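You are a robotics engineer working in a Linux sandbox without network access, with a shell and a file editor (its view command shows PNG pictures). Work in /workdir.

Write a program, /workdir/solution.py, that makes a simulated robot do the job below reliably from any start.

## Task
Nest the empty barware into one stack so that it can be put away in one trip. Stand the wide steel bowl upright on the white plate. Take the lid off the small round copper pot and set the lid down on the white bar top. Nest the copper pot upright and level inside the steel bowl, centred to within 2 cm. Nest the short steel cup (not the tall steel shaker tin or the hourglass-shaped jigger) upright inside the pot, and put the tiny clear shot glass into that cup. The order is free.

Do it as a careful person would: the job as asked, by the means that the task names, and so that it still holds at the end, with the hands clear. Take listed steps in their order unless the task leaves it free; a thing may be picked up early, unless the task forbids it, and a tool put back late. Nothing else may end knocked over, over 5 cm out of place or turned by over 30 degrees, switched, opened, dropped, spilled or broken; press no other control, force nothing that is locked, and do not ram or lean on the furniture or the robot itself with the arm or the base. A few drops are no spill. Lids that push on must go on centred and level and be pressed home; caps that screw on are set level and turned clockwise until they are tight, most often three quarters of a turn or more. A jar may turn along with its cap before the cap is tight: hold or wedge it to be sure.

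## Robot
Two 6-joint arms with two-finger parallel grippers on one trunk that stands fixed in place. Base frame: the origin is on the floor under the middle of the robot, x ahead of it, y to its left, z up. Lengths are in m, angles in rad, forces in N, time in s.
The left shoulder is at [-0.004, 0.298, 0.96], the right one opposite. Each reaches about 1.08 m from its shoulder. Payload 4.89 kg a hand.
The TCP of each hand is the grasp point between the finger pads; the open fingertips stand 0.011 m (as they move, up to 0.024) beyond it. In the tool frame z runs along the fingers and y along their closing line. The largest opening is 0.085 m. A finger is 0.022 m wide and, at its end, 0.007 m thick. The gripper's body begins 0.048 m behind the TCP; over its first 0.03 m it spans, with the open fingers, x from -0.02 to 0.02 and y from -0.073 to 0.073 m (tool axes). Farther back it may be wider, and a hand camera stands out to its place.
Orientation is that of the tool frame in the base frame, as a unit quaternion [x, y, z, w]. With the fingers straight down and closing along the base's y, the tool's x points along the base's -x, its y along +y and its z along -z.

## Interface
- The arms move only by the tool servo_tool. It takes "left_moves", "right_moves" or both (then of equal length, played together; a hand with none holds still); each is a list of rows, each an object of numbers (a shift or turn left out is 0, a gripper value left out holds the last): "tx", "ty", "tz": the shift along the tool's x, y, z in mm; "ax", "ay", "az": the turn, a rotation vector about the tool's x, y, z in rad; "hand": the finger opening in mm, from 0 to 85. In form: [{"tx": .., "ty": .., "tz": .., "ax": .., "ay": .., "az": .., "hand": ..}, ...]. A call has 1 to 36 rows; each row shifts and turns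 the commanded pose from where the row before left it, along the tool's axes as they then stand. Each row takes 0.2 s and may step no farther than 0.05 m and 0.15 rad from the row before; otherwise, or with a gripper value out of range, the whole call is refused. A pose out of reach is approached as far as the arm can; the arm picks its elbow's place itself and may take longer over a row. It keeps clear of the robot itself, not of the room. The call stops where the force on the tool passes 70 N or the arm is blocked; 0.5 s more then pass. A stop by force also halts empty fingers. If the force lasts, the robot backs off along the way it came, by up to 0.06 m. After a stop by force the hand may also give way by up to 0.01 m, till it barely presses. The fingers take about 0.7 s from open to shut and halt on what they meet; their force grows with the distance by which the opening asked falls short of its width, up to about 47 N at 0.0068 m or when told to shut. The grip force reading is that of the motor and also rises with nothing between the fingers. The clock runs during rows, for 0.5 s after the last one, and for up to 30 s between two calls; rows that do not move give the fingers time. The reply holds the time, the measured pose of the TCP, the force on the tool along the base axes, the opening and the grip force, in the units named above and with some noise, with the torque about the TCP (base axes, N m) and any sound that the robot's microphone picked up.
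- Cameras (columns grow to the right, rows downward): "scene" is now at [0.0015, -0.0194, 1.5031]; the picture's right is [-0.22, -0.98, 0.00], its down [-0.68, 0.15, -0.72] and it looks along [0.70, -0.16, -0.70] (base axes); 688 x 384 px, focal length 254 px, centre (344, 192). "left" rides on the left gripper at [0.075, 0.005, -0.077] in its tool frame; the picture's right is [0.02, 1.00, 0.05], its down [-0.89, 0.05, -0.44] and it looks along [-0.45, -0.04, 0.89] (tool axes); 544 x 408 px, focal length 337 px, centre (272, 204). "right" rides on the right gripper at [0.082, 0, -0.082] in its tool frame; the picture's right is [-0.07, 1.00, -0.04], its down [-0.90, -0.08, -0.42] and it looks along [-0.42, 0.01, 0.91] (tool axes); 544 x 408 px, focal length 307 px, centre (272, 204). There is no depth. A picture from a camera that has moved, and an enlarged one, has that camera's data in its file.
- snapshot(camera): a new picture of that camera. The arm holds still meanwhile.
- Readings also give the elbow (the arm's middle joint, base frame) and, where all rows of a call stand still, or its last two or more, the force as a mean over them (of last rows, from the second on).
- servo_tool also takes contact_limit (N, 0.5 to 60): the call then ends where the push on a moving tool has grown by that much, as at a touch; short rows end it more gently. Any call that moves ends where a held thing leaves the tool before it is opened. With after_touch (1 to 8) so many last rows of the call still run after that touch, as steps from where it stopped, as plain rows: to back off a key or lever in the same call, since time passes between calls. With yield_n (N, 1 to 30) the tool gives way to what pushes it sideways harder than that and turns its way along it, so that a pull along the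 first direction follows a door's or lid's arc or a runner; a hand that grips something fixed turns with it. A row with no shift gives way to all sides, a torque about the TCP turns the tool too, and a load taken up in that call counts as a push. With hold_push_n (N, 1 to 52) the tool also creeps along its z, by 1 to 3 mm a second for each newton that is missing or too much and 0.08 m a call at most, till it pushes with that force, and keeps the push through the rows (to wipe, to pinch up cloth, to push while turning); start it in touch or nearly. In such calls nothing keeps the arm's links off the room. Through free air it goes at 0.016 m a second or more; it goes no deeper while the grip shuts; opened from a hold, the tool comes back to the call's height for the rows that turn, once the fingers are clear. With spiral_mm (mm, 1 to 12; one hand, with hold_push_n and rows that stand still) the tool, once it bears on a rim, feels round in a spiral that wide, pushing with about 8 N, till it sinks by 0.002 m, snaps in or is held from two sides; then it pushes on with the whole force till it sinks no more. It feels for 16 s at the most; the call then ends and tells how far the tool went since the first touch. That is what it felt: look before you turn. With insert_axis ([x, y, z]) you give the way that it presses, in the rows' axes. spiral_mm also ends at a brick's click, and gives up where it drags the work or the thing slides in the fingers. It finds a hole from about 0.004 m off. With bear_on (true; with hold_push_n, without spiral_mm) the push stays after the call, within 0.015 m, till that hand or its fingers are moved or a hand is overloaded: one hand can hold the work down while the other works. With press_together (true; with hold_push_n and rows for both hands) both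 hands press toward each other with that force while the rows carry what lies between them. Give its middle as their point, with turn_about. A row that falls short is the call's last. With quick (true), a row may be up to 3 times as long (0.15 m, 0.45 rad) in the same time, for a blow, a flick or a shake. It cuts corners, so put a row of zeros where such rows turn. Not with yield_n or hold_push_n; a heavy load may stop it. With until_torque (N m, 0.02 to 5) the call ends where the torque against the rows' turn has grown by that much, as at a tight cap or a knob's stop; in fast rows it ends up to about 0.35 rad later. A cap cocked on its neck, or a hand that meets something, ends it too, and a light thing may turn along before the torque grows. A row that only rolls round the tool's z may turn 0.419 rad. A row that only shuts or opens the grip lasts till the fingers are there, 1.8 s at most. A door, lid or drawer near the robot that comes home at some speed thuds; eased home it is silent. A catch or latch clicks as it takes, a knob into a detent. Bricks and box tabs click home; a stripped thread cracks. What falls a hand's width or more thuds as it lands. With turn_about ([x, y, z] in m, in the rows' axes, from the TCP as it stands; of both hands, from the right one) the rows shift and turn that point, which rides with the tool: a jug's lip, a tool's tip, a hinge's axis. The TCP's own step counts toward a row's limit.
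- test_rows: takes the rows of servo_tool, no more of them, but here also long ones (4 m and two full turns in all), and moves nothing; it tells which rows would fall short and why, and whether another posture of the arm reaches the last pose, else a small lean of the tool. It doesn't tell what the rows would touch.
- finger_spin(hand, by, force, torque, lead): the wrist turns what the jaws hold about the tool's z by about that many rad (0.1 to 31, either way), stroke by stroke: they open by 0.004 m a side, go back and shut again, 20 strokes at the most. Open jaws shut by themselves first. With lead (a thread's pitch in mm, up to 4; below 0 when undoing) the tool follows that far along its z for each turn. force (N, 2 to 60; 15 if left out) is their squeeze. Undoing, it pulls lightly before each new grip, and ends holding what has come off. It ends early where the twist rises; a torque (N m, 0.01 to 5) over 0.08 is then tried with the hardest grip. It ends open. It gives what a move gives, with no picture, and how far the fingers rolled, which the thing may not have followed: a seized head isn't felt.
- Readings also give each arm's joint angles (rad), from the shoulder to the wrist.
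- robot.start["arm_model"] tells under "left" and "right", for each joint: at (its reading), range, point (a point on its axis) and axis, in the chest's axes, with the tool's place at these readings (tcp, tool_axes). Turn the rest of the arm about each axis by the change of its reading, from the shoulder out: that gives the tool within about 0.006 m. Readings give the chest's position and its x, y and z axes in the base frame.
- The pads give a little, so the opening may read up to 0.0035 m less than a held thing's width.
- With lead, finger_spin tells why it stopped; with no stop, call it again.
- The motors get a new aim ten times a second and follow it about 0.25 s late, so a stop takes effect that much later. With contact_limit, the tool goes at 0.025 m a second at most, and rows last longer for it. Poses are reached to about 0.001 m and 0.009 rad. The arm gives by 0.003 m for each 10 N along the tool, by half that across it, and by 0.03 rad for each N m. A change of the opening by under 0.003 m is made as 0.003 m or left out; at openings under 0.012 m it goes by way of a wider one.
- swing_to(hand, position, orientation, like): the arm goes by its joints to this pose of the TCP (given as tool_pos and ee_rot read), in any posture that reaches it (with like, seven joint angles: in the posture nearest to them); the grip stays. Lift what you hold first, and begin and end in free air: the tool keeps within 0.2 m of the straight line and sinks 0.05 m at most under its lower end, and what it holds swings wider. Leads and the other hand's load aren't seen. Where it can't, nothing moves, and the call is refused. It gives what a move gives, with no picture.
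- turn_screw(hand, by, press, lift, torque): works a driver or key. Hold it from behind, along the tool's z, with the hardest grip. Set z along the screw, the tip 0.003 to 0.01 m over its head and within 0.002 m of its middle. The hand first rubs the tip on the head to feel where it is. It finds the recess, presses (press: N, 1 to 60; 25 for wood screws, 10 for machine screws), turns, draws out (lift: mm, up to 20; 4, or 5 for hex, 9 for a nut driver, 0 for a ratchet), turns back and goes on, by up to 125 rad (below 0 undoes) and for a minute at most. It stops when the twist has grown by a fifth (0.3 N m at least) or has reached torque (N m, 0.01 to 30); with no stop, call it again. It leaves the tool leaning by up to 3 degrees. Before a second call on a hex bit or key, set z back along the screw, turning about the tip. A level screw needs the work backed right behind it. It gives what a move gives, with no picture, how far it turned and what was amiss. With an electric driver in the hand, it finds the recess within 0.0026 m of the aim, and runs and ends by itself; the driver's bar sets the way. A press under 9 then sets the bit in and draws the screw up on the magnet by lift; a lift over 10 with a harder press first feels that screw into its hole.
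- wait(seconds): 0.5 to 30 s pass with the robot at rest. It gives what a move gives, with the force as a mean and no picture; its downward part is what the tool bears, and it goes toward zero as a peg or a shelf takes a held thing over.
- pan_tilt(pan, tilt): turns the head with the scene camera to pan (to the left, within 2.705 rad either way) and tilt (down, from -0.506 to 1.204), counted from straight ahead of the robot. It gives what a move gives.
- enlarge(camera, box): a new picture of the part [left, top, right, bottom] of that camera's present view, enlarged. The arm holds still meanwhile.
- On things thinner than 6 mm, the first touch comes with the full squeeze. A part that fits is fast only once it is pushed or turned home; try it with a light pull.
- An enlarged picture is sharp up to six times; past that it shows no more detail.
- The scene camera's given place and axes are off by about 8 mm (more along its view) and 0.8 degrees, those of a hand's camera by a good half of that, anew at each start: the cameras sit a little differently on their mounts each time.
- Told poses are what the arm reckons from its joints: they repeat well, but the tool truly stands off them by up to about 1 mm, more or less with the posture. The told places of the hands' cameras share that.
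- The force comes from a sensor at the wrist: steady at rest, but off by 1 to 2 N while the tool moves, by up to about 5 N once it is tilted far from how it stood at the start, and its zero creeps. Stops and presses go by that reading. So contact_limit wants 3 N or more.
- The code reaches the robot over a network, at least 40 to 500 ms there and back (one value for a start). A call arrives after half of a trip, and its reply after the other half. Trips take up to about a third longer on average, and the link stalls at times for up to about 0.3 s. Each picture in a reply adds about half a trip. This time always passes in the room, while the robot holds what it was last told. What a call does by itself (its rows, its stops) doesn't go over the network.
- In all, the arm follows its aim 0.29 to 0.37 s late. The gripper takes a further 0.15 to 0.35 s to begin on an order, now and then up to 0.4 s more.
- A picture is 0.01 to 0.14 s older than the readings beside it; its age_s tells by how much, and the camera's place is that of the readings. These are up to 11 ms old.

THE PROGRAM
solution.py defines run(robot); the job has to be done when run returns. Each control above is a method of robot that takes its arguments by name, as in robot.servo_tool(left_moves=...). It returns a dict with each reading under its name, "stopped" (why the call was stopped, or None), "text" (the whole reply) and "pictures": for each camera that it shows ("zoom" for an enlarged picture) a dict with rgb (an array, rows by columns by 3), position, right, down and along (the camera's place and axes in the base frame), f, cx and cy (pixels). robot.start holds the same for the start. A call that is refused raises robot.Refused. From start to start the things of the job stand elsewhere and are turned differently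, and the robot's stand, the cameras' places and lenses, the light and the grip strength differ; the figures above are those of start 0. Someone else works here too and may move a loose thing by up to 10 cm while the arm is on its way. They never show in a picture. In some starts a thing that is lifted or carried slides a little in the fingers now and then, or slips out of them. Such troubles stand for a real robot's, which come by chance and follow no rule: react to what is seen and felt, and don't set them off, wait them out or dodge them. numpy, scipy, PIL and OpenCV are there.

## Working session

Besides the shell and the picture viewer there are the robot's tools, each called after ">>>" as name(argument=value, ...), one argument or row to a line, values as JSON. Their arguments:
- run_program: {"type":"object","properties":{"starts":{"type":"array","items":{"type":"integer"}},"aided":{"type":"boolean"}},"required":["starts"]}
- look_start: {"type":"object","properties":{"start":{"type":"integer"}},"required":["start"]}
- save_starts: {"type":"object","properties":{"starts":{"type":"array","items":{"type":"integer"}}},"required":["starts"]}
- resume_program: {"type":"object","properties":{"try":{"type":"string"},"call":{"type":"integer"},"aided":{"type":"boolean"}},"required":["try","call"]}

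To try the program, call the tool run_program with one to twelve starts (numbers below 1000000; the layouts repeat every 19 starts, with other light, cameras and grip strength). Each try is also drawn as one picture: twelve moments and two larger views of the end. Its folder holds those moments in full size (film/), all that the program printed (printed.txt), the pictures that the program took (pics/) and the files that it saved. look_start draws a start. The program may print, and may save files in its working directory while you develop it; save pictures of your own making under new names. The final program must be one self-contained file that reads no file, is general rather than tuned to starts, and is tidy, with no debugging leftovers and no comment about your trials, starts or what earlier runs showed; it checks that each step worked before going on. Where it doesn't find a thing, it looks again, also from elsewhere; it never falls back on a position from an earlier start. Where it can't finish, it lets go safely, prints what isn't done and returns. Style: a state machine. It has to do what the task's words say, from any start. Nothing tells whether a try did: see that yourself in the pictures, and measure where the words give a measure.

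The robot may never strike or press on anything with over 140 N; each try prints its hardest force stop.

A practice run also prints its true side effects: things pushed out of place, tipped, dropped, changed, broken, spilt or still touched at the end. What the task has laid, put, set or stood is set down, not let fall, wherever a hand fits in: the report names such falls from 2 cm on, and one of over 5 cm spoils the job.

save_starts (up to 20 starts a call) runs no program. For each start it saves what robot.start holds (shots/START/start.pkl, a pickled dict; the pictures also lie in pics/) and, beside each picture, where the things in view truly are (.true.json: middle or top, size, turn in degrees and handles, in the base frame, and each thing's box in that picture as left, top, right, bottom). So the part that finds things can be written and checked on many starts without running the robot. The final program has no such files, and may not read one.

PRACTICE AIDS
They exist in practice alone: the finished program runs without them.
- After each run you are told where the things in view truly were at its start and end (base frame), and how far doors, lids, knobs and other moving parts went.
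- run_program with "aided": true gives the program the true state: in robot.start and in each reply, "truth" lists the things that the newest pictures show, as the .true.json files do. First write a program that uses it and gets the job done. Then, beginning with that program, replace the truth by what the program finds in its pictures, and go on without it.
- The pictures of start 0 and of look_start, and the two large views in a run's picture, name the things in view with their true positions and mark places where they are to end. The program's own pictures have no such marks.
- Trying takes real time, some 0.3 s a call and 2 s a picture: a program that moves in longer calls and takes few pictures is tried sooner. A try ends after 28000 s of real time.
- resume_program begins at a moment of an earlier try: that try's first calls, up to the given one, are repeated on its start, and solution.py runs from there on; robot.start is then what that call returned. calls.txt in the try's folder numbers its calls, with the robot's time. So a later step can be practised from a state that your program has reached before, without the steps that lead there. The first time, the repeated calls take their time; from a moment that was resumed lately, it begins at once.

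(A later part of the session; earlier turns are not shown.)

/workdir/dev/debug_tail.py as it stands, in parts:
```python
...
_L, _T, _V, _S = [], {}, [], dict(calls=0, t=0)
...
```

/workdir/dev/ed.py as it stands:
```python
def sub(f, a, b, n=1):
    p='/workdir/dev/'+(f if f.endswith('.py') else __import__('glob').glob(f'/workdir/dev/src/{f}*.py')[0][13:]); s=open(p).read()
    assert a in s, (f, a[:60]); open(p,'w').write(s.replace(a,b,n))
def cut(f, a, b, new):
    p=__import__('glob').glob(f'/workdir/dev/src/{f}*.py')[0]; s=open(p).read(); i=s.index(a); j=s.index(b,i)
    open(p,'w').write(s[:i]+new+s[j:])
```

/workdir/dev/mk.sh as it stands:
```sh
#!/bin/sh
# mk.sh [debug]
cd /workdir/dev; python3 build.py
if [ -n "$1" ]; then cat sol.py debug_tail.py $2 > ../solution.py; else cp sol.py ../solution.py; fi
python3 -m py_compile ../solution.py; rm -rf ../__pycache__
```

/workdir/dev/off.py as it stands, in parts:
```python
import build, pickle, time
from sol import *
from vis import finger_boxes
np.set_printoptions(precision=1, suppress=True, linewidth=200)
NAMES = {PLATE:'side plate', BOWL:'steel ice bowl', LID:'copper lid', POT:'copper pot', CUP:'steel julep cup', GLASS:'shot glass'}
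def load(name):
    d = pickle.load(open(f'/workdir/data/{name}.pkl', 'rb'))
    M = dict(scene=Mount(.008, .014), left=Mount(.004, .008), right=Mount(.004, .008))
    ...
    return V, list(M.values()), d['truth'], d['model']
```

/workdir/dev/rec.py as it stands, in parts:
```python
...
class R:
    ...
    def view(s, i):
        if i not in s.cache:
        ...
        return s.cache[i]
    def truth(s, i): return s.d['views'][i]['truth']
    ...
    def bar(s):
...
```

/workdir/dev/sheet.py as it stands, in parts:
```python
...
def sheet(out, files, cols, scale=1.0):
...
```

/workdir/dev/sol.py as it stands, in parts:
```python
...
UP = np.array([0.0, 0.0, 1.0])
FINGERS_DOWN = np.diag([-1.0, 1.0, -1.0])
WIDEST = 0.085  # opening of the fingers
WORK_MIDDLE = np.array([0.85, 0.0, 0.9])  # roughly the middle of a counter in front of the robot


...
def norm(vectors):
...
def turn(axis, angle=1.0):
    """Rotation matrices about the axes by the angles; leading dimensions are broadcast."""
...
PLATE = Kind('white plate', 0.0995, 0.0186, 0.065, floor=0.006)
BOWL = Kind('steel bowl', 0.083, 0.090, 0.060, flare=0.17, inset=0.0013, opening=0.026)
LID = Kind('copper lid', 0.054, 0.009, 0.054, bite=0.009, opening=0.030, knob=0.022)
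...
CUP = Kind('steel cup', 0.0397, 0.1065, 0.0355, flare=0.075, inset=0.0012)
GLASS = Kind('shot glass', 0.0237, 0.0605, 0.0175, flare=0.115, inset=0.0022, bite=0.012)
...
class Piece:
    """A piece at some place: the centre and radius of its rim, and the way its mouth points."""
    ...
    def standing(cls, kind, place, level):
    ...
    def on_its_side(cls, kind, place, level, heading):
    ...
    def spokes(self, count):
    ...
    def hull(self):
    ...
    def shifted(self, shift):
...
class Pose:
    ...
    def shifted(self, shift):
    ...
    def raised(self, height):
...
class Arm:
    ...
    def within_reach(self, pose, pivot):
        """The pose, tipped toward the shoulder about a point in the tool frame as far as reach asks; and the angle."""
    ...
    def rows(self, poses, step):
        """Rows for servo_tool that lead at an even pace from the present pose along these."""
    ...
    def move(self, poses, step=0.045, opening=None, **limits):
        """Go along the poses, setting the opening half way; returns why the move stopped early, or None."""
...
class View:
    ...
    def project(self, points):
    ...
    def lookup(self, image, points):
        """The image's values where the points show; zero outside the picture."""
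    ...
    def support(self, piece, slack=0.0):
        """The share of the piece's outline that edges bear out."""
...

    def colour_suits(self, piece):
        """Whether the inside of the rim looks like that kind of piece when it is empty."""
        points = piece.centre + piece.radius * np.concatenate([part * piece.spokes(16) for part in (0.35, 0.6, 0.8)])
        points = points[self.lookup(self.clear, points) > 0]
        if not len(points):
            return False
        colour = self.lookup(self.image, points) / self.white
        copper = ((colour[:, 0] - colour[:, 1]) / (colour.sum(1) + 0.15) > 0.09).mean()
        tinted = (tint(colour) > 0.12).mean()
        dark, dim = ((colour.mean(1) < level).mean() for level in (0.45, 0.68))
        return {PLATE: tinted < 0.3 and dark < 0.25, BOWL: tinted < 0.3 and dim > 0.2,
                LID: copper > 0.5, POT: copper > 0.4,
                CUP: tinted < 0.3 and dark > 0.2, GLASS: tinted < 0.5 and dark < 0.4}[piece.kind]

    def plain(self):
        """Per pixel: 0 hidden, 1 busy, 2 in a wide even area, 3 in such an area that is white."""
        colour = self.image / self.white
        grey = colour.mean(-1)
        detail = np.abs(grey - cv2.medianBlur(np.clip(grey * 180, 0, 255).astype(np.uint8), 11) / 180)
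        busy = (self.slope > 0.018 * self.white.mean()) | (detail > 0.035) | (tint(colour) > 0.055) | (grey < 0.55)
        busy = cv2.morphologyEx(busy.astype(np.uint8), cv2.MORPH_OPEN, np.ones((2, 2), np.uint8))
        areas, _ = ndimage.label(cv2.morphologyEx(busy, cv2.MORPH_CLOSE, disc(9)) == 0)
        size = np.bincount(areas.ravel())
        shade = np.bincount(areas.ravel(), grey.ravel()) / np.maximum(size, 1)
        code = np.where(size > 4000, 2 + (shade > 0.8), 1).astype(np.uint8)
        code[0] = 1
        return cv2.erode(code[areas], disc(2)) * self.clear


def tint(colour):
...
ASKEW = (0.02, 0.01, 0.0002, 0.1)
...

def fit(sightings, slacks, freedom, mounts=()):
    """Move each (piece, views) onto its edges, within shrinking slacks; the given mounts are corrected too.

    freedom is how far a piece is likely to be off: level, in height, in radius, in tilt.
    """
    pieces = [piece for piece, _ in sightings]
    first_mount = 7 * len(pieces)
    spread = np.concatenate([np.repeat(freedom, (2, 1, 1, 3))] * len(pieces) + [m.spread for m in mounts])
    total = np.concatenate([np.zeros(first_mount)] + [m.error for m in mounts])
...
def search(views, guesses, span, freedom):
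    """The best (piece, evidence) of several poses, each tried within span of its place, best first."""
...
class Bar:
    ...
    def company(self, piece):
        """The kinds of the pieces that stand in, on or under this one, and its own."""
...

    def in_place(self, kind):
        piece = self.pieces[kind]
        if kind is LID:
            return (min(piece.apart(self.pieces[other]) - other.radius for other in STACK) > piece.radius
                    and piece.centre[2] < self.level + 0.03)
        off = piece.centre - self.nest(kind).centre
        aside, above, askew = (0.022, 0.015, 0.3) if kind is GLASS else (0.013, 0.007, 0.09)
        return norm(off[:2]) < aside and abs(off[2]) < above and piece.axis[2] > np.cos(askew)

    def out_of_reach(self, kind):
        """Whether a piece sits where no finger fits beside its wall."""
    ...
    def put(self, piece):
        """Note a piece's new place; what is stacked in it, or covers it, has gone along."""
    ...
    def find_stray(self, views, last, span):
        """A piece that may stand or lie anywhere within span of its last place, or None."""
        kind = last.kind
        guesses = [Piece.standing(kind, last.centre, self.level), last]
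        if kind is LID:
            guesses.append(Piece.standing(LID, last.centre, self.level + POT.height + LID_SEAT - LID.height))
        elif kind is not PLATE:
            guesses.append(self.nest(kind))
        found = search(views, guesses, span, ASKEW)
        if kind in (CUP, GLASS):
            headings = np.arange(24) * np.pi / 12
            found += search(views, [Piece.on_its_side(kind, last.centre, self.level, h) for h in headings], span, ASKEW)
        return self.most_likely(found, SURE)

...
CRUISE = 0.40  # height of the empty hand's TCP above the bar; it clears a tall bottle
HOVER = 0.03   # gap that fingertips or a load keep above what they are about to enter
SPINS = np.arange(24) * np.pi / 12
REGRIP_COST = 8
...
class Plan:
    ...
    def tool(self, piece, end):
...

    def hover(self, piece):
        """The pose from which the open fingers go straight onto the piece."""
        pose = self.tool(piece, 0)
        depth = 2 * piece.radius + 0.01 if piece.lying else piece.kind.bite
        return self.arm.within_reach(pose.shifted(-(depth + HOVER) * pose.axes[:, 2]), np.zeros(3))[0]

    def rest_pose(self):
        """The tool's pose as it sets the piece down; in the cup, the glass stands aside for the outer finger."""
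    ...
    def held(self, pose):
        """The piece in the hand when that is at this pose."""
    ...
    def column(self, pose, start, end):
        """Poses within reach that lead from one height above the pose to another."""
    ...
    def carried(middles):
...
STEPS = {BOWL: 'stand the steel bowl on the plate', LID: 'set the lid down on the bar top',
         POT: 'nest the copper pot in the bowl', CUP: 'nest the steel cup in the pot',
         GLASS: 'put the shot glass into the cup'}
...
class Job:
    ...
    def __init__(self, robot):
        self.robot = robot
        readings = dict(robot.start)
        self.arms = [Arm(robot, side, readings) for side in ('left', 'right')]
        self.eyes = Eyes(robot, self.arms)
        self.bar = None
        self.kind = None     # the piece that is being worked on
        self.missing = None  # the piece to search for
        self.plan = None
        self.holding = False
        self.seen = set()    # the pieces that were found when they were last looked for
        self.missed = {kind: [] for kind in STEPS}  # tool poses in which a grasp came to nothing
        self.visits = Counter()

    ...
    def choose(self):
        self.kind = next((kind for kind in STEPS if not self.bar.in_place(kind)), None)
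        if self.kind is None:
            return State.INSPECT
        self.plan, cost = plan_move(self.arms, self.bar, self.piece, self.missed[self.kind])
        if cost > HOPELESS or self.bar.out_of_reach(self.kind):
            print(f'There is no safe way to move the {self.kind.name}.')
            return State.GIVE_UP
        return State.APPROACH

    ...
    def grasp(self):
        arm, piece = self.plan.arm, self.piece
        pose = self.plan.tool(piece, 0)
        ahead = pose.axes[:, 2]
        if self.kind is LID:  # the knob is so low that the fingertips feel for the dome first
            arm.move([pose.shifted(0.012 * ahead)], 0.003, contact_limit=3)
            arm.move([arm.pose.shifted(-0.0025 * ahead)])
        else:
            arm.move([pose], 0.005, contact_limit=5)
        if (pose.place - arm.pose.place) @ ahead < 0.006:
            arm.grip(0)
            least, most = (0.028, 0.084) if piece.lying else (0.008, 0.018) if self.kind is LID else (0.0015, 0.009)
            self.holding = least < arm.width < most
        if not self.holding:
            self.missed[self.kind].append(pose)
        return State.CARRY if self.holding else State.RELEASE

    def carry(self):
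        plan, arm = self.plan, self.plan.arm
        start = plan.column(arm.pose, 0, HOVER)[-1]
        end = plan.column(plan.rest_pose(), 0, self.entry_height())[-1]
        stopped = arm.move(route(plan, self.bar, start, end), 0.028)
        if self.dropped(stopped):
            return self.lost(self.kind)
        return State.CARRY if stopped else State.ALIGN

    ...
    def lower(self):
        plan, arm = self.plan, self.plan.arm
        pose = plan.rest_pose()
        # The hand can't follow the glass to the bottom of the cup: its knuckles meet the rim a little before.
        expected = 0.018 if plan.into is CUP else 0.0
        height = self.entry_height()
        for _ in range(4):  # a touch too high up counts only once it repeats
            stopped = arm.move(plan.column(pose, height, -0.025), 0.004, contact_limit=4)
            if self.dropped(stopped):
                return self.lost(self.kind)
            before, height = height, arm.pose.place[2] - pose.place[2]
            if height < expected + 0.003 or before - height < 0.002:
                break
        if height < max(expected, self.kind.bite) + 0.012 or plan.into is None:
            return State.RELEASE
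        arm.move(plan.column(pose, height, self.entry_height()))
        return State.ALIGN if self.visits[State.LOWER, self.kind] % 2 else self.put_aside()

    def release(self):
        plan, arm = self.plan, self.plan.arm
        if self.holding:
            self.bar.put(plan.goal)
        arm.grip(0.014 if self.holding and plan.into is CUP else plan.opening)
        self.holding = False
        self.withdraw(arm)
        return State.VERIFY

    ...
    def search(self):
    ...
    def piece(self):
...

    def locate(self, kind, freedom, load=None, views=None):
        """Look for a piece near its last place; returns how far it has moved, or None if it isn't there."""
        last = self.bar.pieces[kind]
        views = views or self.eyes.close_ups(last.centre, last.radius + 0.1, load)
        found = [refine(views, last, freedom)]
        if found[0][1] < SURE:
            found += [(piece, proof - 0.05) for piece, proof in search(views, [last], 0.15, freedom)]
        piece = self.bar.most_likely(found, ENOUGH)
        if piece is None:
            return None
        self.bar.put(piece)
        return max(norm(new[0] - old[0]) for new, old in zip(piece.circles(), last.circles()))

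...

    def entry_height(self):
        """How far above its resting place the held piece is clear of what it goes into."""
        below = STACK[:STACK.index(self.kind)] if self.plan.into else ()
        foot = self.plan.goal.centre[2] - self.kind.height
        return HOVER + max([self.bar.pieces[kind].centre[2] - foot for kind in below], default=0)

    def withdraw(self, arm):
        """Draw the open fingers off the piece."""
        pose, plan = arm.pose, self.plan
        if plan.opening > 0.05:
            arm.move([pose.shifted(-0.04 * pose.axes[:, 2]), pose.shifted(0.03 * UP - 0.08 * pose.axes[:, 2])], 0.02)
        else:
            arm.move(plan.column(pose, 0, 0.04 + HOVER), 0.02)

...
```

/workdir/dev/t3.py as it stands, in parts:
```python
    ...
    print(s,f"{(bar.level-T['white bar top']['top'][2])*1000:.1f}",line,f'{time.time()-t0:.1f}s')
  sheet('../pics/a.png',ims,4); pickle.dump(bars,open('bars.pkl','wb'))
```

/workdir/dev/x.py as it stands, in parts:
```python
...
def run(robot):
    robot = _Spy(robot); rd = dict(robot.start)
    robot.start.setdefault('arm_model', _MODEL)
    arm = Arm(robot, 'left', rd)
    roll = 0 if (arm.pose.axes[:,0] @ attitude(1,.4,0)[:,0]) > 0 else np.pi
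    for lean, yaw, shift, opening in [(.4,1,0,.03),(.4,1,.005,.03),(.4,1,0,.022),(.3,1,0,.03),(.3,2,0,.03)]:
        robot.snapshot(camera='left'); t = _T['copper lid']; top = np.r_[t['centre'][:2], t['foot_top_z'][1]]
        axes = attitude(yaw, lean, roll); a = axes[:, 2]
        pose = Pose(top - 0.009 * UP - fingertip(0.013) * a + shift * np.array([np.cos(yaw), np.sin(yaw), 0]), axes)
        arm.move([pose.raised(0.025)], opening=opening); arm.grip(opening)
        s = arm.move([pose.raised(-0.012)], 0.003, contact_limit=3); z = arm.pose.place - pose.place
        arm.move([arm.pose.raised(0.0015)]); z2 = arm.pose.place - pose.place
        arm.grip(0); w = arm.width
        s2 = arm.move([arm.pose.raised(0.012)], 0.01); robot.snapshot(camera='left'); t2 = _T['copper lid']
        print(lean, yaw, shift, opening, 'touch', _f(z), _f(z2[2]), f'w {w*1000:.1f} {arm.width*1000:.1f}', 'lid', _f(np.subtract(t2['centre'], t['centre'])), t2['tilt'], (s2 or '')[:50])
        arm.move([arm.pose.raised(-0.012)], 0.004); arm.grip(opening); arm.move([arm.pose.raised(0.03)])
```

```bash
cd /workdir/dev && python3 - <<'E'
from ed import *
sub('p5','''    def hover(self, piece):
        """The pose from which the open fingers go straight onto the piece."""
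        pose = self.tool(piece, 0)
        depth = 2 * piece.radius + 0.01 if piece.lying else piece.kind.bite
        return self.arm.within_reach(pose.shifted(-(depth + HOVER) * pose.axes[:, 2]), np.zeros(3))[0]
''','''    def inward(self, piece):
        """The direction in which the open fingers go onto the piece."""
        return -UP if piece.kind is LID else self.tool(piece, 0).axes[:, 2]

    def hover(self, piece):
        """The pose from which they do so."""
        depth = 2 * piece.radius + 0.01 if piece.lying else piece.kind.bite
        return self.arm.within_reach(self.tool(piece, 0).shifted(-(depth + HOVER) * self.inward(piece)), np.zeros(3))[0]
''')
sub('p6','''        pose = self.plan.tool(piece, 0)
        ahead = pose.axes[:, 2]
''','''        pose, ahead = self.plan.tool(piece, 0), self.plan.inward(piece)
''')
sub('p6','arm.move([arm.pose.shifted(-0.0025 * ahead)])','arm.move([arm.pose.raised(0.0015)])')
cut('p3','    def colour_suits(self, piece):','    def plain(self):','''    def colour_suits(self, piece):
        """Whether the inside of the rim looks like that kind of piece when it is empty."""
        colour = self.colours(piece)
        if not len(colour):
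            return False
        copper = ((colour[:, 0] - colour[:, 1]) / (colour.sum(1) + 0.15) > 0.09).mean()
        tinted = (tint(colour) > 0.12).mean()
        dark, dim = ((colour.mean(1) < level).mean() for level in (0.45, 0.68))
        return {PLATE: tinted < 0.3 and dark < 0.25, BOWL: tinted < 0.3 and dim > 0.2, LID: copper > 0.5,
                CUP: tinted < 0.3 and dark > 0.2, GLASS: tinted < 0.5 and dark < 0.4}[piece.kind]

''')
sub('p3','    def colour_suits(self, piece):','''    def colours(self, piece):
        """Samples of what shows inside the rim, as shares of white."""
        points = piece.centre + piece.radius * np.concatenate([part * piece.spokes(16) for part in (0.35, 0.6, 0.8)])
        return self.lookup(self.image, points[self.lookup(self.clear, points) > 0]) / self.white

    def colour_suits(self, piece):''')
sub('p3','''def fit(sightings''','''def hollow(views, piece):
    """Whether a copper rim has the dark inner wall of the open pot in it, rather than the lid."""
    reds = [view.colours(piece)[:, 0] for view in views if view.support(piece) > 0.6]
    return np.percentile(np.concatenate(reds + [[1]]), 20) < 0.28


def fit(sightings''')
sub('p4','''        found = search(views, guesses, span, ASKEW)
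''','''        found = search(views, guesses, span, ASKEW)
        if kind is LID:
            found = [(piece, proof) for piece, proof in found if not hollow(views, piece)]
''')
sub('p4','''    def in_place(self, kind):''','''    def headroom(self, piece):
        """By how much a piece must rise to be as high above the bar, or what it stands in, as it is carried."""
        tops = [self.pieces[kind].hull()[:, 2].max() for kind in self.company(piece) - {piece.kind}]
        return max(max(tops, default=self.level) + HOVER - piece.hull()[:, 2].min(), 0)

    def in_place(self, kind):''')
sub('p5','HOVER = 0.03   # gap that fingertips or a load keep above what they are about to enter\n','')
sub('p1','WIDEST = 0.085  # opening of the fingers\n','WIDEST = 0.085  # opening of the fingers\nHOVER = 0.03    # gap that fingertips or a load keep above what they are about to enter\n')
cut('p6','    def entry_height(self):','    def withdraw','')
sub('p6','''        start = plan.column(arm.pose, 0, HOVER)[-1]
        end = plan.column(plan.rest_pose(), 0, self.entry_height())[-1]
''','''        start = plan.column(arm.pose, 0, self.bar.headroom(plan.held(arm.pose)))[-1]
        end = plan.column(plan.rest_pose(), 0, self.bar.headroom(plan.goal))[-1]
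''')
sub('p6','height = self.entry_height()','height = entry = self.bar.headroom(plan.goal)')
sub('p6','height, self.entry_height())','height, entry)')
sub('p6','''        self.missed = {kind''','''        self.fallen = set()  # those that slipped and haven't been set down by hand since
        self.missed = {kind''')
sub('p6','''if not self.bar.in_place(kind)), None)''','''if self.wanting(kind)), None)''')
sub('p6','''    def locate(self''','''    def wanting(self, kind):
        """Whether a piece is yet to be moved; one that merely fell into its place is set down properly if it can be."""
        retake = kind in self.fallen and len(self.missed[kind]) < 3 and not self.bar.out_of_reach(kind)
        return retake or not self.bar.in_place(kind)

    def locate(self''')
sub('p6','''            self.bar.put(plan.goal)
''','''            self.bar.put(plan.goal)
            self.fallen.discard(self.kind)
''')
sub('p6','''        self.holding = False
        return True''','''        self.fallen.add(self.kind)
        self.holding = False
        return True''')
E
cat > x_slip.py <<'E'

_play = play
def _prepare(job):
    _S['rng'] = rng = np.random.default_rng(int(abs(sum(job.robot.start['left_tool_pos'])) * 1e4) + _SEED)
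    _S['todo'] = [k for k in STEPS if rng.random() < _P[k]]
def play(rows, **limits):
    job = _S['job']
    if _S['state'] == 'carry' and job.kind in _S['todo']:
        _S['todo'].remove(job.kind); (arm, own), = rows.items(); k = int(_S['rng'].integers(1, len(own) - 1))
        own = [dict(r) for r in own[:k + 2]]; own[k]['hand'] = min(arm.width * 1000 + 12, 85)
        r = _play({arm: own})
        if r: return r
        _play({arm: [{}] * 3 + [{'hand': 0}]})
        _L.append(f'     ! stopped in row {k} (fake): the held thing left the tool w {arm.width:.4f}')
        return 'the held thing left the tool' if arm.width < 0.001 else 'fake'
    return _play(rows, **limits)
E
(echo; echo "_SEED=0; _P={BOWL:.5,LID:.6,POT:.5,CUP:.7,GLASS:1}"; cat x_slip.py) > x.py; ./mk.sh debug x.py
```

```text
(no output)
```

>>> run_program(
  starts=[2,5,6,7,9,10],
  aided=true,
)

```text
start 2: the program ran to its end; ended at 610 s after 358 calls; force stops 0; side effects: julep cup tipped; picture: runs/017_start2/film.png
truly, at the start (base frame, m): steel ice bowl middle [0.827, -0.412, 0.943], turned 119.0 degrees; side plate middle [0.615, 0.041, 0.908], turned 92.0 degrees; copper lid middle [0.694, 0.426, 0.98], turned -13.0 degrees; white bar top top [0.892, -0.089, 0.898], turned -93.0 degrees; copper pot middle [0.694, 0.426, 0.934], turned -13.0 degrees; steel julep cup middle [0.565, -0.261, 0.952], turned -108.0 degrees; shot glass middle [0.58, 0.245, 0.928], turned 27.0 degrees
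truly, at the end (base frame, m): steel ice bowl middle [0.615, 0.041, 0.95], turned 144.0 degrees; side plate middle [0.615, 0.041, 0.908], turned 92.0 degrees; copper lid middle [0.723, 0.581, 0.913], turned -2.0 degrees; white bar top top [0.892, -0.089, 0.898], turned -93.0 degrees; copper pot middle [0.616, 0.042, 0.944], turned -43.0 degrees; shot glass middle [0.58, 0.245, 0.928], turned 27.0 degrees
The steel bowl slipped from the fingers.
The copper pot slipped from the fingers.
The steel cup slipped from the fingers.
The copper lid slipped from the fingers.
Not done: set the lid down on the bar top; nest the steel cup in the pot; put the shot glass into the cup

start 5: the program ran to its end; ended at 634 s after 364 calls; force stops 0; side effects: none; picture: runs/017_start5/film.png
truly, at the start (base frame, m): steel ice bowl middle [0.808, -0.289, 0.953], turned 84.0 degrees; side plate middle [0.737, -0.022, 0.917], turned -75.0 degrees; copper lid middle [0.878, 0.296, 0.99], turned 174.0 degrees; white bar top top [0.892, -0.147, 0.907], turned -94.0 degrees; copper pot middle [0.878, 0.296, 0.943], turned 174.0 degrees; steel julep cup middle [0.619, -0.176, 0.961], turned 68.0 degrees; shot glass middle [0.741, 0.299, 0.937], turned -37.0 degrees; dry vermouth bottle cap middle [0.588, -0.447, 1.162], turned -118.0 degrees
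truly, at the end (base frame, m): steel ice bowl middle [0.738, -0.021, 0.959], turned 99.0 degrees; side plate middle [0.738, -0.021, 0.917], turned -75.0 degrees; copper lid middle [0.781, 0.551, 0.923], turned -108.0 degrees; white bar top top [0.892, -0.147, 0.907], turned -94.0 degrees; copper pot middle [0.739, -0.021, 0.954], turned 128.0 degrees; steel julep cup middle [0.738, -0.021, 0.976], turned -17.0 degrees; shot glass middle [0.97, 0.332, 0.928], turned -37.0 degrees; dry vermouth bottle cap middle [0.588, -0.447, 1.162], turned -118.0 degrees; dry vermouth bottle middle [0.588, -0.447, 1.04], turned -118.0 degrees
The steel bowl slipped from the fingers.
The copper lid slipped from the fingers.
The steel cup slipped from the fingers.
The shot glass slipped from the fingers.
The copper lid slipped from the fingers.
Not done: put the shot glass into the cup

start 6: the program ran to its end; ended at 300 s after 199 calls; force stops 0; side effects: none; picture: runs/017_start6/film.png
truly, at the start (base frame, m): steel ice bowl middle [0.796, -0.282, 0.954], turned -89.0 degrees; side plate middle [0.736, 0.081, 0.918], turned 153.0 degrees; copper lid middle [0.633, 0.375, 0.991], turned -132.0 degrees; white bar top top [0.885, -0.138, 0.908], turned -92.0 degrees; copper pot middle [0.633, 0.375, 0.944], turned -132.0 degrees; steel julep cup middle [0.609, -0.238, 0.962], turned 120.0 degrees; shot glass middle [0.819, 0.262, 0.938], turned 164.0 degrees
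truly, at the end (base frame, m): steel ice bowl middle [0.736, 0.08, 0.96], turned -61.0 degrees; side plate middle [0.736, 0.081, 0.918], turned 153.0 degrees; copper lid middle [0.661, 0.55, 0.924], turned -117.0 degrees; white bar top top [0.885, -0.138, 0.908], turned -92.0 degrees; copper pot middle [0.742, 0.082, 0.955], turned -144.0 degrees; ice bowl top [0.736, 0.08, 0.919], turned -61.0 degrees; steel julep cup middle [0.741, 0.087, 0.977], turned 177.0 degrees; copper pot top [0.742, 0.082, 0.923], turned -144.0 degrees; shot glass middle [0.748, 0.095, 0.957], turned -66.0 degrees
The copper lid slipped from the fingers.
The steel cup slipped from the fingers.
The shot glass slipped from the fingers.
The barware is nested.

start 7: the program ran to its end; ended at 352 s after 233 calls; force stops 0; side effects: julep cup tipped; picture: runs/017_start7/film.png
truly, at the start (base frame, m): steel ice bowl middle [0.962, -0.27, 0.949], turned -77.0 degrees; side plate middle [0.821, 0.124, 0.913], turned 14.0 degrees; copper lid middle [0.764, 0.448, 0.986], turned 138.0 degrees; white bar top top [0.976, 0.014, 0.903], turned -86.0 degrees; copper pot middle [0.764, 0.448, 0.939], turned 138.0 degrees; steel julep cup middle [0.685, -0.14, 0.957], turned -4.0 degrees; shot glass middle [0.649, 0.12, 0.933], turned -13.0 degrees
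truly, at the end (base frame, m): steel ice bowl middle [0.821, 0.124, 0.955], turned -64.0 degrees; side plate middle [0.821, 0.124, 0.913], turned 14.0 degrees; copper lid middle [0.733, 0.425, 0.919], turned -3.0 degrees; white bar top top [0.976, 0.014, 0.903], turned -86.0 degrees; copper pot middle [0.822, 0.121, 0.95], turned 86.0 degrees; steel julep cup middle [0.76, 0.001, 0.953], turned -18.0 degrees; shot glass middle [0.649, 0.12, 0.933], turned -13.0 degrees; rested tequila bottle stopper middle [0.637, 0.599, 1.225], turned -114.0 degrees
The copper pot slipped from the fingers.
The steel cup slipped from the fingers.
The copper lid slipped from the fingers.
Not done: set the lid down on the bar top; nest the steel cup in the pot; put the shot glass into the cup

start 9: the program ran to its end; ended at 487 s after 311 calls; force stops 0; side effects: none; picture: runs/017_start9/film.png
truly, at the start (base frame, m): steel ice bowl middle [0.983, -0.253, 0.938], turned -176.0 degrees; side plate middle [0.749, -0.04, 0.903], turned 31.0 degrees; copper lid middle [0.733, 0.296, 0.975], turned 40.0 degrees; white bar top top [0.956, -0.183, 0.893], turned -93.0 degrees; copper pot middle [0.733, 0.296, 0.929], turned 40.0 degrees; steel julep cup middle [0.638, -0.3, 0.947], turned 64.0 degrees; shot glass middle [0.662, 0.119, 0.923], turned -173.0 degrees; apricot brandy bottle stopper middle [0.661, -0.503, 1.083], turned -33.0 degrees; apricot brandy bottle middle [0.661, -0.503, 0.99], turned -33.0 degrees
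truly, at the end (base frame, m): steel ice bowl middle [0.749, -0.038, 0.945], turned 109.0 degrees; side plate middle [0.749, -0.038, 0.903], turned 31.0 degrees; copper lid middle [0.751, 0.49, 0.908], turned 57.0 degrees; white bar top top [0.956, -0.183, 0.893], turned -93.0 degrees; copper pot middle [0.756, -0.045, 0.939], turned -44.0 degrees; steel julep cup middle [0.759, -0.052, 0.961], turned 80.0 degrees; shot glass middle [0.73, 0.012, 1.01], turned -159.0 degrees; apricot brandy bottle stopper middle [0.661, -0.503, 1.083], turned -33.0 degrees
The steel bowl slipped from the fingers.
The copper lid slipped from the fingers.
The copper pot slipped from the fingers.
The shot glass slipped from the fingers.
Not done: put the shot glass into the cup

start 10: the program ran to its end; ended at 166 s after 125 calls; force stops 0; side effects: julep cup tipped; picture: runs/017_start10/film.png
truly, at the start (base frame, m): steel ice bowl middle [0.771, -0.326, 0.955], turned 100.0 degrees; side plate middle [0.785, -0.048, 0.919], turned -121.0 degrees; copper lid middle [0.839, 0.221, 0.992], turned -95.0 degrees; white bar top top [0.91, -0.188, 0.91], turned -95.0 degrees; copper pot middle [0.839, 0.221, 0.945], turned -95.0 degrees; ice bowl top [0.771, -0.326, 0.913], turned 100.0 degrees; steel julep cup middle [0.605, -0.141, 0.963], turned -117.0 degrees; shot glass middle [0.624, 0.277, 0.939], turned -135.0 degrees; coffee liqueur bottle stopper middle [0.636, -0.538, 1.14], turned -4.0 degrees; coffee liqueur bottle middle [0.636, -0.538, 1.025], turned -4.0 degrees
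truly, at the end (base frame, m): steel ice bowl middle [0.785, -0.047, 0.961], turned 114.0 degrees; side plate middle [0.785, -0.047, 0.919], turned -121.0 degrees; copper lid middle [0.779, 0.4, 0.925], turned -80.0 degrees; white bar top top [0.91, -0.188, 0.91], turned -95.0 degrees; copper pot middle [0.786, -0.046, 0.956], turned -80.0 degrees; ice bowl top [0.785, -0.047, 0.92], turned 114.0 degrees; copper pot top [0.786, -0.046, 0.924], turned -80.0 degrees; shot glass middle [0.624, 0.277, 0.939], turned -135.0 degrees; coffee liqueur bottle stopper middle [0.636, -0.538, 1.14], turned -4.0 degrees
The steel cup slipped from the fingers.
Not done: nest the steel cup in the pot; put the shot glass into the cup
```

```bash
cd /workdir; python3 dev/sm.py 017
```

```text
2 e1981.0 | bowl r SLIP4 SEARCH(0/0) | bowl r low3.6/f10 | lid l | pot l SLIP8 SEARCH(0/0) | pot l | cup r ! heard: thud, thud ! heard: thud SLIP7 SEARCH(2/87) | cup r grasp(w0.0,z0.8) cup~21.4 | cup r grasp(w0.0,z1.0) cup~14.4 | cup r cup~None SEARCH(3/87) | lid l | cup l cup~None SEARCH(2/87) | lid l c16.1 grasp(w12.4,z4.1) SEARCH(1/0) | lid l | cup l cup~None SEARCH(3/87) | lid l c10.6 grasp(w0.0,z8.0) | lid l c12.3 grasp(w0.0,z6.6) lid~6.1 | lid l c25.1 grasp(w0.0,z8.1) SLIP2 | lid l c21.9 grasp(w29.9,z7.0) | lid l | cup l cup~None SEARCH(4/87) | lid l 356 t600 GIVE_UP
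5 e2.1 | bowl r SLIP3 SEARCH(0/0) | bowl r | lid l c4.3 SLIP4 SEARCH(1/0) | lid l grasp(w12.8,z-4.2) | pot l | cup r SLIP3 SEARCH(87/87) | cup>aside r grasp(w82.4,z0.9) low4.3/f2 cup~7.4 | cup r | glass l SLIP12 SEARCH-fail SEARCH-fail SEARCH-fail SEARCH-fail SEARCH-fail SEARCH(5/83) | lid l c8.3 SLIP8 SEARCH(1/0) | lid l grasp(w12.8,z-4.7) | glass l glass~None 363 t629 GIVE_UP
6 e3.8 | bowl r | lid l SLIP1 SEARCH(6/7) | lid l | pot l | cup r SLIP14 SEARCH(2/0) | cup l pot~7.2 | glass l SLIP6 SEARCH(83/83) | glass>aside l c8.1 grasp(w46.4,z0.3) | glass l low17.6/f37 weak:potv104=0.39
7 e5.7 | bowl r | lid l c8.0 | pot l SLIP2 SEARCH(1/0) | pot l pot~5.1 | cup l SLIP4 SEARCH(5/74) | lid l c9.2 grasp(w0.0,z4.6) | lid l c11.7 grasp(w0.0,z6.3) | lid l c16.5 grasp(w0.0,z6.8) | lid l c20.0 SLIP24 SEARCH(3/0) | cup l c6.7 cup~None SEARCH(1/74) | lid l c8.5 grasp(w0.0,z6.8) | lid l c10.8 grasp(w0.0,z7.2) | lid l c13.5 grasp(w0.0,z7.4) | lid l c17.9 grasp(w0.0,z6.5) | lid l c24.3 232 t348 GIVE_UP
9 e1.1 | bowl r SLIP5 SEARCH(0/0) | bowl r | lid l SLIP1 SEARCH(0/0) | lid l | pot l SLIP9 SEARCH(1/0) | pot l | cup r low7.0/f15 | glass l SLIP7 SEARCH-fail SEARCH(9/26) | glass r c11.0 glass~None SEARCH-fail SEARCH-fail SEARCH(10/26) | glass r c10.2 glass~None SEARCH(8/26) | glass r c38.5 glass~None 310 t482 GIVE_UP
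10 e1294.4 | bowl r | lid l | pot l | cup r ! heard: thud SLIP5 SEARCH(3/87) ! heard: thud, thud, thud | cup r cup~16.0 | cup r grasp(w0.0,z0.2) cup~10.7 | cup r cup~15.6 | cup r cup~44.4 weak:cupv58=0.38 | cup r cup~53.6 weak:cupv61=0.34 | cup r cup~45.9 weak:cupv64=0.31 | cup r cup~29.3 | cup r cup~26.8 weak:cupv70=0.29 | cup r 124 t162 GIVE_UP
```

```bash
cd /workdir && python3 dev/sm.py 012; python3 dev/sm.py 013; grep -n -B3 -A3 "left the tool" runs/012_start3/log.txt runs/013_start3/log.txt | cut -d/ -f3- | cut -c8-170; grep -n -B2 -A2 -i "left the tool" runs/007_start{173,230,192}/printed.txt | cut -c1-220 | head -30
```

```text
-48-     locate copper lid v25 1.3 s0.94 r0.00 l1.00 err [-0.6 0.6 -11.4] tilt 0/0
-49-49 t82 GRASP w 12.9 off [0.2 0.6 -1.3]
-50-52 t91 CARRY
:51:     ! stopped in row 5 (left hand): the held thing left the tool; the commanded pose is now the measured one
-52-53 t93 SEARCH v28 -> CHOOSE err [-0.7 1.0 -11.0] tilt 7/9
-53-     ! 3.46 times; it has an f, cx and cy of its own: 
-54-     ! 2.76 times; it has an f, cx and cy of its own: 

-79-     locate copper pot v37 1.0 s1.00 r0.00 l1.00 err [-0.5 0.8 -0.3] tilt 0/0
-80-76 t132 GRASP w 5.6 off [0.4 0.3 1.3]
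-81-78 t139 CARRY
:82:     ! stopped in row 5 (left hand): the held thing left the tool; the commanded pose is now the measured one
-83-79 t141 SEARCH v40 -> CHOOSE err [-0.7 -0.7 0.4] tilt 0/0
-84-     ! 3.34 times; it has an f, cx and cy of its own: 
-85-     ! 2.52 times; it has an f, cx and cy of its own: 

-114-     locate steel cup v52 0.5 s1.00 r0.99 l1.00 err [0.3 -0.5 -1.6] tilt 0/0
-115-104 t184 GRASP w 4.8 off [0.2 -0.1 0.6]
-116-106 t191 CARRY
:117:     ! stopped in row 6 (left hand): the held thing left the tool; the commanded pose is now the measured one
-118-107 t192 SEARCH v55 -> CHOOSE err [-0.2 0.3 -2.0] tilt 85/87
-119-     ! 3.00 times; it has an f, cx and cy of its own: 
-120-     ! 2.04 times; it has an f, cx and cy of its own: 

-40-     locate steel cup v40 0.7 s1.00 r0.99 l1.00 err [0.5 -0.5 -1.4] tilt 0/0
-41-76 t125 GRASP w 4.8 off [-0.2 0.6 0.7]
-42-78 t132 CARRY
:43:     ! stopped in row 5 (left hand): the held thing left the tool; the commanded pose is now the measured one
-44-79 t134 SEARCH v43 -> CHOOSE err [0.9 -1.7 -1.3] tilt 1/0
-45-83 t139 CHOOSE steel cup left spins [6.0 6.0] lean 0.00 goal [0.781 0.098 1.011] into copper pot
-46-83 t139 APPROACH

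-96-152 t267 AIM
-97-     locate shot glass v85 None s0.32 r0.25 l0.24 err [-9.5 -8.4 -9.5] tilt 0/1
-98-155 t267 SEARCH cpu7 v88 -> CHOOSE err [195.3 630.7 9.6] tilt 3/0
:99:     ! stopped in row 3 (left hand): the held thing left the tool; the commanded pose is now the measured one
-100-185 t308 CHOOSE shot glass left spins [4.7 3.9] lean -0.48 goal [0.780 0.098 0.969] into steel cup
-101-185 t308 APPROACH
-102-     ! left hand out of reach, approached as far as the arm can: row 21 (row 21: joint 3 at its end (1 is at the shoulder); short by 0.007 m and 0.035 rad)Traceback (most recent call last):
  File "/workdir/dev/sm.py", line 7, in <module>
    if m:=re.search(r'CHOOSE c(\S+)(?: cpu\d+)? (\w+) (\w)\w+ .*lean (\S+) .*into (\w+)',l): out.append(f"| {m[2]}{'>aside' if m[5]=='None' and m[2]!='lid' else ''} {m[3]}"+(f' c{m[1]}' if float(m[1])>4 else ''))
                                                                                                                                                                                             ~~~~~^^^^^^
ValueError: could not convert string to float: 'up'
Traceback (most recent call last):
  File "/workdir/dev/sm.py", line 7, in <module>
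    if m:=re.search(r'CHOOSE c(\S+)(?: cpu\d+)? (\w+) (\w)\w+ .*lean (\S+) .*into (\w+)',l): out.append(f"| {m[2]}{'>aside' if m[5]=='None' and m[2]!='lid' else ''} {m[3]}"+(f' c{m[1]}' if float(m[1])>4 else ''))
                                                                                                                                                                                             ~~~~~^^^^^^
ValueError: could not convert string to float: 'up'
```

```bash
cd /workdir && grep -h "SEARCH" runs/017_start5/log.txt runs/017_start7/log.txt runs/017_start9/log.txt runs/017_start10/log.txt runs/017_start2/log.txt| cut -c1-90; cd dev; python3 - <<'E'
from rec import *
r=R('017_start7'); print(r.truth(len(r.d['views'])-1)['steel julep cup'])
E
```

```text
33 t52 SEARCH v19 -> CHOOSE err [-0.6 -1.1 0.6] tilt 0/0
63 t106 SEARCH v34 -> CHOOSE err [0.1 -1.4 -8.6] tilt 1/0
106 t186 SEARCH v55 -> CHOOSE err [-0.5 0.3 -0.3] tilt 87/87
149 t270 SEARCH cpu7 v76 -> SEARCH err [-234.9 -336.0 10.4] tilt 0/83
179 t313 SEARCH cpu7 v95 -> SEARCH err [-234.9 -336.0 10.4] tilt 0/83
210 t364 SEARCH cpu7 v114 -> SEARCH err [-234.9 -336.0 10.4] tilt 0/83
241 t416 SEARCH cpu7 v133 -> SEARCH err [-234.9 -336.0 10.4] tilt 0/83
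271 t468 SEARCH cpu7 v152 -> SEARCH err [-234.9 -336.0 10.4] tilt 0/83
302 t519 SEARCH cpu7 v171 -> CHOOSE err [-208.2 64.9 62.2] tilt 5/83
341 t592 SEARCH v193 -> CHOOSE err [-0.6 -1.5 -8.4] tilt 1/0
64 t99 SEARCH v34 -> CHOOSE err [-2.1 0.0 6.7] tilt 1/0
97 t149 SEARCH cpu8 v52 -> CHOOSE err [119.5 533.2 38.7] tilt 5/74
172 t257 SEARCH v92 -> CHOOSE err [-1.6 0.5 -11.6] tilt 3/0
180 t268 SEARCH v98 -> CHOOSE err [4.5 446.1 -10.6] tilt 1/74
33 t49 SEARCH v19 -> CHOOSE err [0.1 0.3 0.6] tilt 0/0
63 t100 SEARCH v34 -> CHOOSE err [-0.6 -0.3 -10.0] tilt 0/0
93 t146 SEARCH v49 -> CHOOSE err [-0.1 -0.7 -0.2] tilt 1/0
140 t227 SEARCH cpu8 v73 -> SEARCH err [4.3 -30.2 -87.0] tilt 0/26
170 t266 SEARCH cpu8 v92 -> CHOOSE err [-44.4 -461.8 -87.9] tilt 9/26
206 t327 SEARCH cpu7 v114 -> SEARCH err [-44.4 -461.8 -87.9] tilt 9/26
236 t367 SEARCH cpu7 v133 -> SEARCH err [-44.4 -461.8 -87.9] tilt 9/26
266 t410 SEARCH cpu7 v152 -> CHOOSE err [-47.7 -466.4 -77.3] tilt 10/26
302 t468 SEARCH v174 -> CHOOSE err [-88.1 -564.3 -53.0] tilt 8/26
81 t114 SEARCH v43 -> CHOOSE err [886.6 1057.4 942.2] tilt 3/87
33 t53 SEARCH v19 -> CHOOSE err [-1.5 -0.1 2.8] tilt 0/0
77 t130 SEARCH v40 -> CHOOSE err [-1.2 -1.1 1.6] tilt 0/0
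106 t185 SEARCH cpu8 v55 -> CHOOSE err [953.4 -1982.3 930.7] tilt 2/87
163 t271 SEARCH cpu7 v89 -> CHOOSE err [869.1 -733.0 949.1] tilt 3/87
211 t354 SEARCH v116 -> CHOOSE err [974.2 -802.7 903.5] tilt 2/87
224 t385 SEARCH v121 -> CHOOSE err [0.4 -0.5 -9.0] tilt 1/0
246 t420 SEARCH v133 -> CHOOSE err [933.3 -936.0 902.1] tilt 3/87
326 t554 SEARCH cpu7 v175 -> CHOOSE err [870.5 -755.5 952.5] tilt 4/87
{'name': 'steel julep cup', 'centre': [0.76, 0.001, 0.953], 'size': [0.083, 0.083, 0.108], 'yaw': -18.0, 'tilt': 74, 'foot_top_z': [0.882, 1.023]}
```

```bash
cd /workdir/dev; cat > show.py <<'E'
from rec import *
from sheet import sheet
import sys
def show(items, name, cols=3, scale=0.7):
    ims=[]
    for run,ids in items:
        r=R(run)
        for i in ids:
            v=r.d['views'][i]; im=cv2.imdecode(v['pic']['rgb'],1).copy(); V=r.view(i)
            for n in name:
                p,_=V.project(np.array(v['truth'][NAMES[n]]['centre'])); cv2.circle(im,tuple(np.clip(p,-999,9999).astype(int).tolist()),3,(255,0,0),-1)
            im=cv2.resize(im,(544,int(544*im.shape[0]/im.shape[1])))
            cv2.putText(im,f'{run} {i}',(5,18),0,.6,(255,0,0),2); ims.append(im)
    sheet('../pics/a.png',ims,cols,scale)
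E
python3 -c "
from show import *
show([('017_start5',[76,78,83]),('017_start7',[52,54]),('017_start9',[73,74,75])],[CUP,GLASS],4,.72)"
```

```text
(no output)
```

View /workdir/pics/a.png

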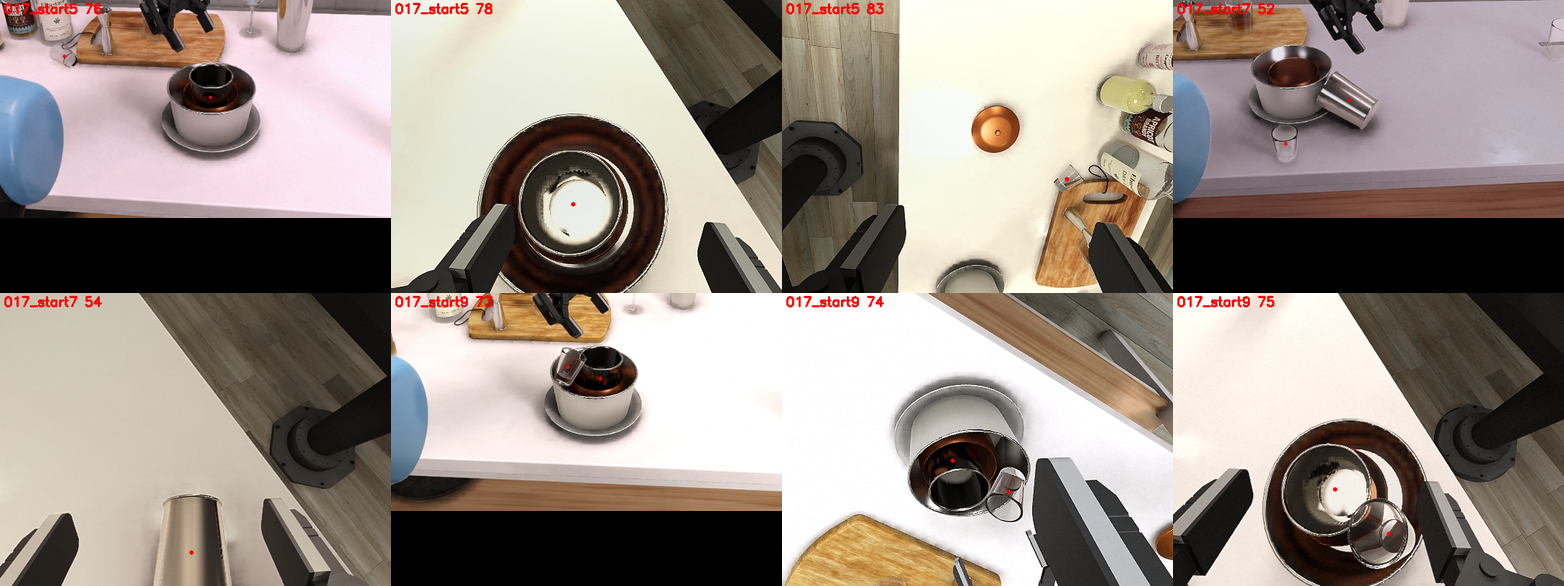

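```bash
cd /workdir/dev; cat > t6.py <<'E'
from rec import *
import sys
CASES=[('017_start5',GLASS,76,3),('017_start5',GLASS,79,16),('017_start5',GLASS,174,16),('017_start5',CUP,55,3),('017_start7',CUP,52,3),('017_start7',CUP,55,16),('017_start7',CUP,98,3),
 ('017_start9',GLASS,73,3),('017_start9',GLASS,76,16),('017_start10',CUP,43,3),('017_start2',CUP,58,16),('017_start2',CUP,116,3),('lie173',GLASS,0,0),('lie230',GLASS,0,0),('lie192',GLASS,0,0),('lie192',CUP,0,0)]
def one(case):
    run,kind,a,n=case
    if n:
        r=R(run); V=[r.view(i) for i in range(a,a+n)]; T=r.truth(a+n-1)
    else:
        V,M,T,_=load(run); n=len(V)
    level=T['white bar top']['top'][2]; t=T[NAMES[kind]]; c=np.array(t['centre']); t0=time.time()
    mid=np.array(T['side plate']['centre']); span=.35 if n<5 else .7
    G=[Piece.standing(kind,mid,level)]
    found=search(V,G,span,ASKEW)
    found+=search(V,[Piece.on_its_side(kind,mid,level,h) for h in SPINS],span,ASKEW)
    found+=search(V,[Piece(kind,np.r_[mid[:2],level+z],kind.radius,turn(UP,h)@[np.sin(a),0,np.cos(a)]) for h in SPINS[::2] for a in (.25,.5,.8,1.1,1.4) for z in (.06,.10,.115,.13)],.13,(.02,.02,.0002,.2))
    found.sort(key=lambda f:-f[1])
    good=[f for f in found if norm(f[0].middle-c)<.012][:1]; bad=[f for f in found if norm(f[0].middle-c)>=.012][:2]
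    s=f"{run} {kind.name} {a} n{n} {time.time()-t0:.0f}s tilt {t['tilt']}"
    for tag,fs in (('TRUE',good),('false',bad)):
        for p,e in fs: s+=f"\n   {tag} {e:.2f} off {norm(p.middle-c)*1000:.0f} z {(p.centre[2]-level)*1000:.0f} tilt {np.degrees(np.arccos(min(1,p.axis[2]))):.0f} "+' '.join(f'{x*100:.0f}' for x in sorted([v.support(p) for v in V])[::-1] if x>0)
    return s
if __name__=='__main__':
    from multiprocessing import Pool
    print('\n'.join(Pool(4).map(one,CASES)))
E
nproc; OMP_NUM_THREADS=1 python3 t6.py
```

```text
2
017_start5 shot glass 76 n3 18s tilt 83
   false 0.41 off 432 z 146 tilt 17 91 11 4
   false 0.36 off 420 z 147 tilt 10 86 15 11
017_start5 shot glass 79 n16 80s tilt 83
   TRUE 0.24 off 1 z 24 tilt 84 62 57 54 52 50 47 40 38 36 35 32 28 22
   false 0.46 off 346 z 70 tilt 3 96 22 10 8 5
   false 0.36 off 426 z 134 tilt 20 67 59 59 35 24 23 19 17 10 1
017_start5 shot glass 174 n16 81s tilt 83
   TRUE 0.46 off 1 z 24 tilt 84 64 61 57 56 54 54 40 40 37 35 31 28 24
   false 0.47 off 345 z 70 tilt 2 97 22 14 11 8 7
   false 0.44 off 336 z 65 tilt 2 94 25 20 12 5 3
017_start5 steel cup 55 n3 16s tilt 87
   TRUE 0.88 off 1 z 42 tilt 87 92 73 73
   false 0.50 off 137 z 139 tilt 1 100 9
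   false 0.50 off 137 z 139 tilt 1 100 9
017_start7 steel cup 52 n3 15s tilt 74
   TRUE 0.81 off 3 z 63 tilt 73 82 76 73
   false 0.30 off 155 z 110 tilt 1 80 19 7
   false 0.25 off 169 z 119 tilt 36 75
017_start7 steel cup 55 n16 88s tilt 74
   TRUE 0.37 off 3 z 64 tilt 73 63 60 55 54 54 50 47 42 41 40 40 38 36 21
   false 1.43 off 616 z 92 tilt 3 96 86 74 73 60 54 9
   false 0.43 off 132 z 56 tilt 27 86 57 40 39 37 32 30 30 28 18 7 6 4 2
017_start7 steel cup 98 n3 17s tilt 74
   TRUE 0.18 off 6 z 102 tilt 9 68
   false 0.49 off 446 z 93 tilt 1 99
   false 0.29 off 387 z 116 tilt 8 79 1
017_start9 shot glass 73 n3 19s tilt 26
   TRUE 0.92 off 3 z 142 tilt 25 93 87 62
   false 0.63 off 17 z 135 tilt 21 96 68 39
   false 0.57 off 20 z 134 tilt 22 95 63 26
017_start9 shot glass 76 n16 83s tilt 26
   TRUE 0.31 off 8 z 139 tilt 29 59 57 57 56 52 43 40 35 14 12 9 3
   false 0.70 off 473 z 53 tilt 10 87 83 12 8 5 4 3 2 2
   false 0.48 off 765 z 68 tilt 3 98 14 9 7 1 0
017_start10 steel cup 43 n3 18s tilt 87
   false 0.77 off 1675 z 132 tilt 13 100 77 18
   false 0.77 off 1675 z 132 tilt 12 100 77 18
017_start2 steel cup 58 n16 83s tilt 87
   false 0.58 off 1754 z 57 tilt 5 100 58 25 24 23 21 19 14 13 12 9 7 6
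   false 0.58 off 1755 z 57 tilt 5 100 58 25 24 23 21 19 14 13 12 9 8 5
017_start2 steel cup 116 n3 12s tilt 87
   false 0.13 off 1715 z 91 tilt 3 59 54 20
   false 0.02 off 1710 z 105 tilt 4 52 37 10
lie173 shot glass 0 n12 55s tilt 83
   TRUE 0.49 off 5 z 25 tilt 84 73 69 55 51 19
   false 0.57 off 302 z 63 tilt 12 79 78 29 20 18 6 1
   false 0.57 off 302 z 60 tilt 12 79 78 32 21 12 11 0
lie230 shot glass 0 n12 56s tilt 83
   TRUE 0.00 off 4 z 25 tilt 85 49 31 29 24 8 1
   false 0.53 off 315 z 61 tilt 16 78 75 31 14 9 6 6
   false 0.47 off 315 z 101 tilt 19 76 71 29 26 22 21 10 4
lie192 shot glass 0 n12 31s tilt 83
   TRUE 0.18 off 6 z 21 tilt 83 61 57 44 35 30 30 28 24 21 7
   false 0.29 off 501 z 85 tilt 12 79 9 6 2 1
   false 0.25 off 616 z 66 tilt 3 75 16 14 12 8 3 2
lie192 steel cup 0 n12 26s tilt 87
   false 0.50 off 535 z 79 tilt 4 100 28 26 25 22 18 12 9 9
   false 0.50 off 913 z 131 tilt 6 100 5 1
```

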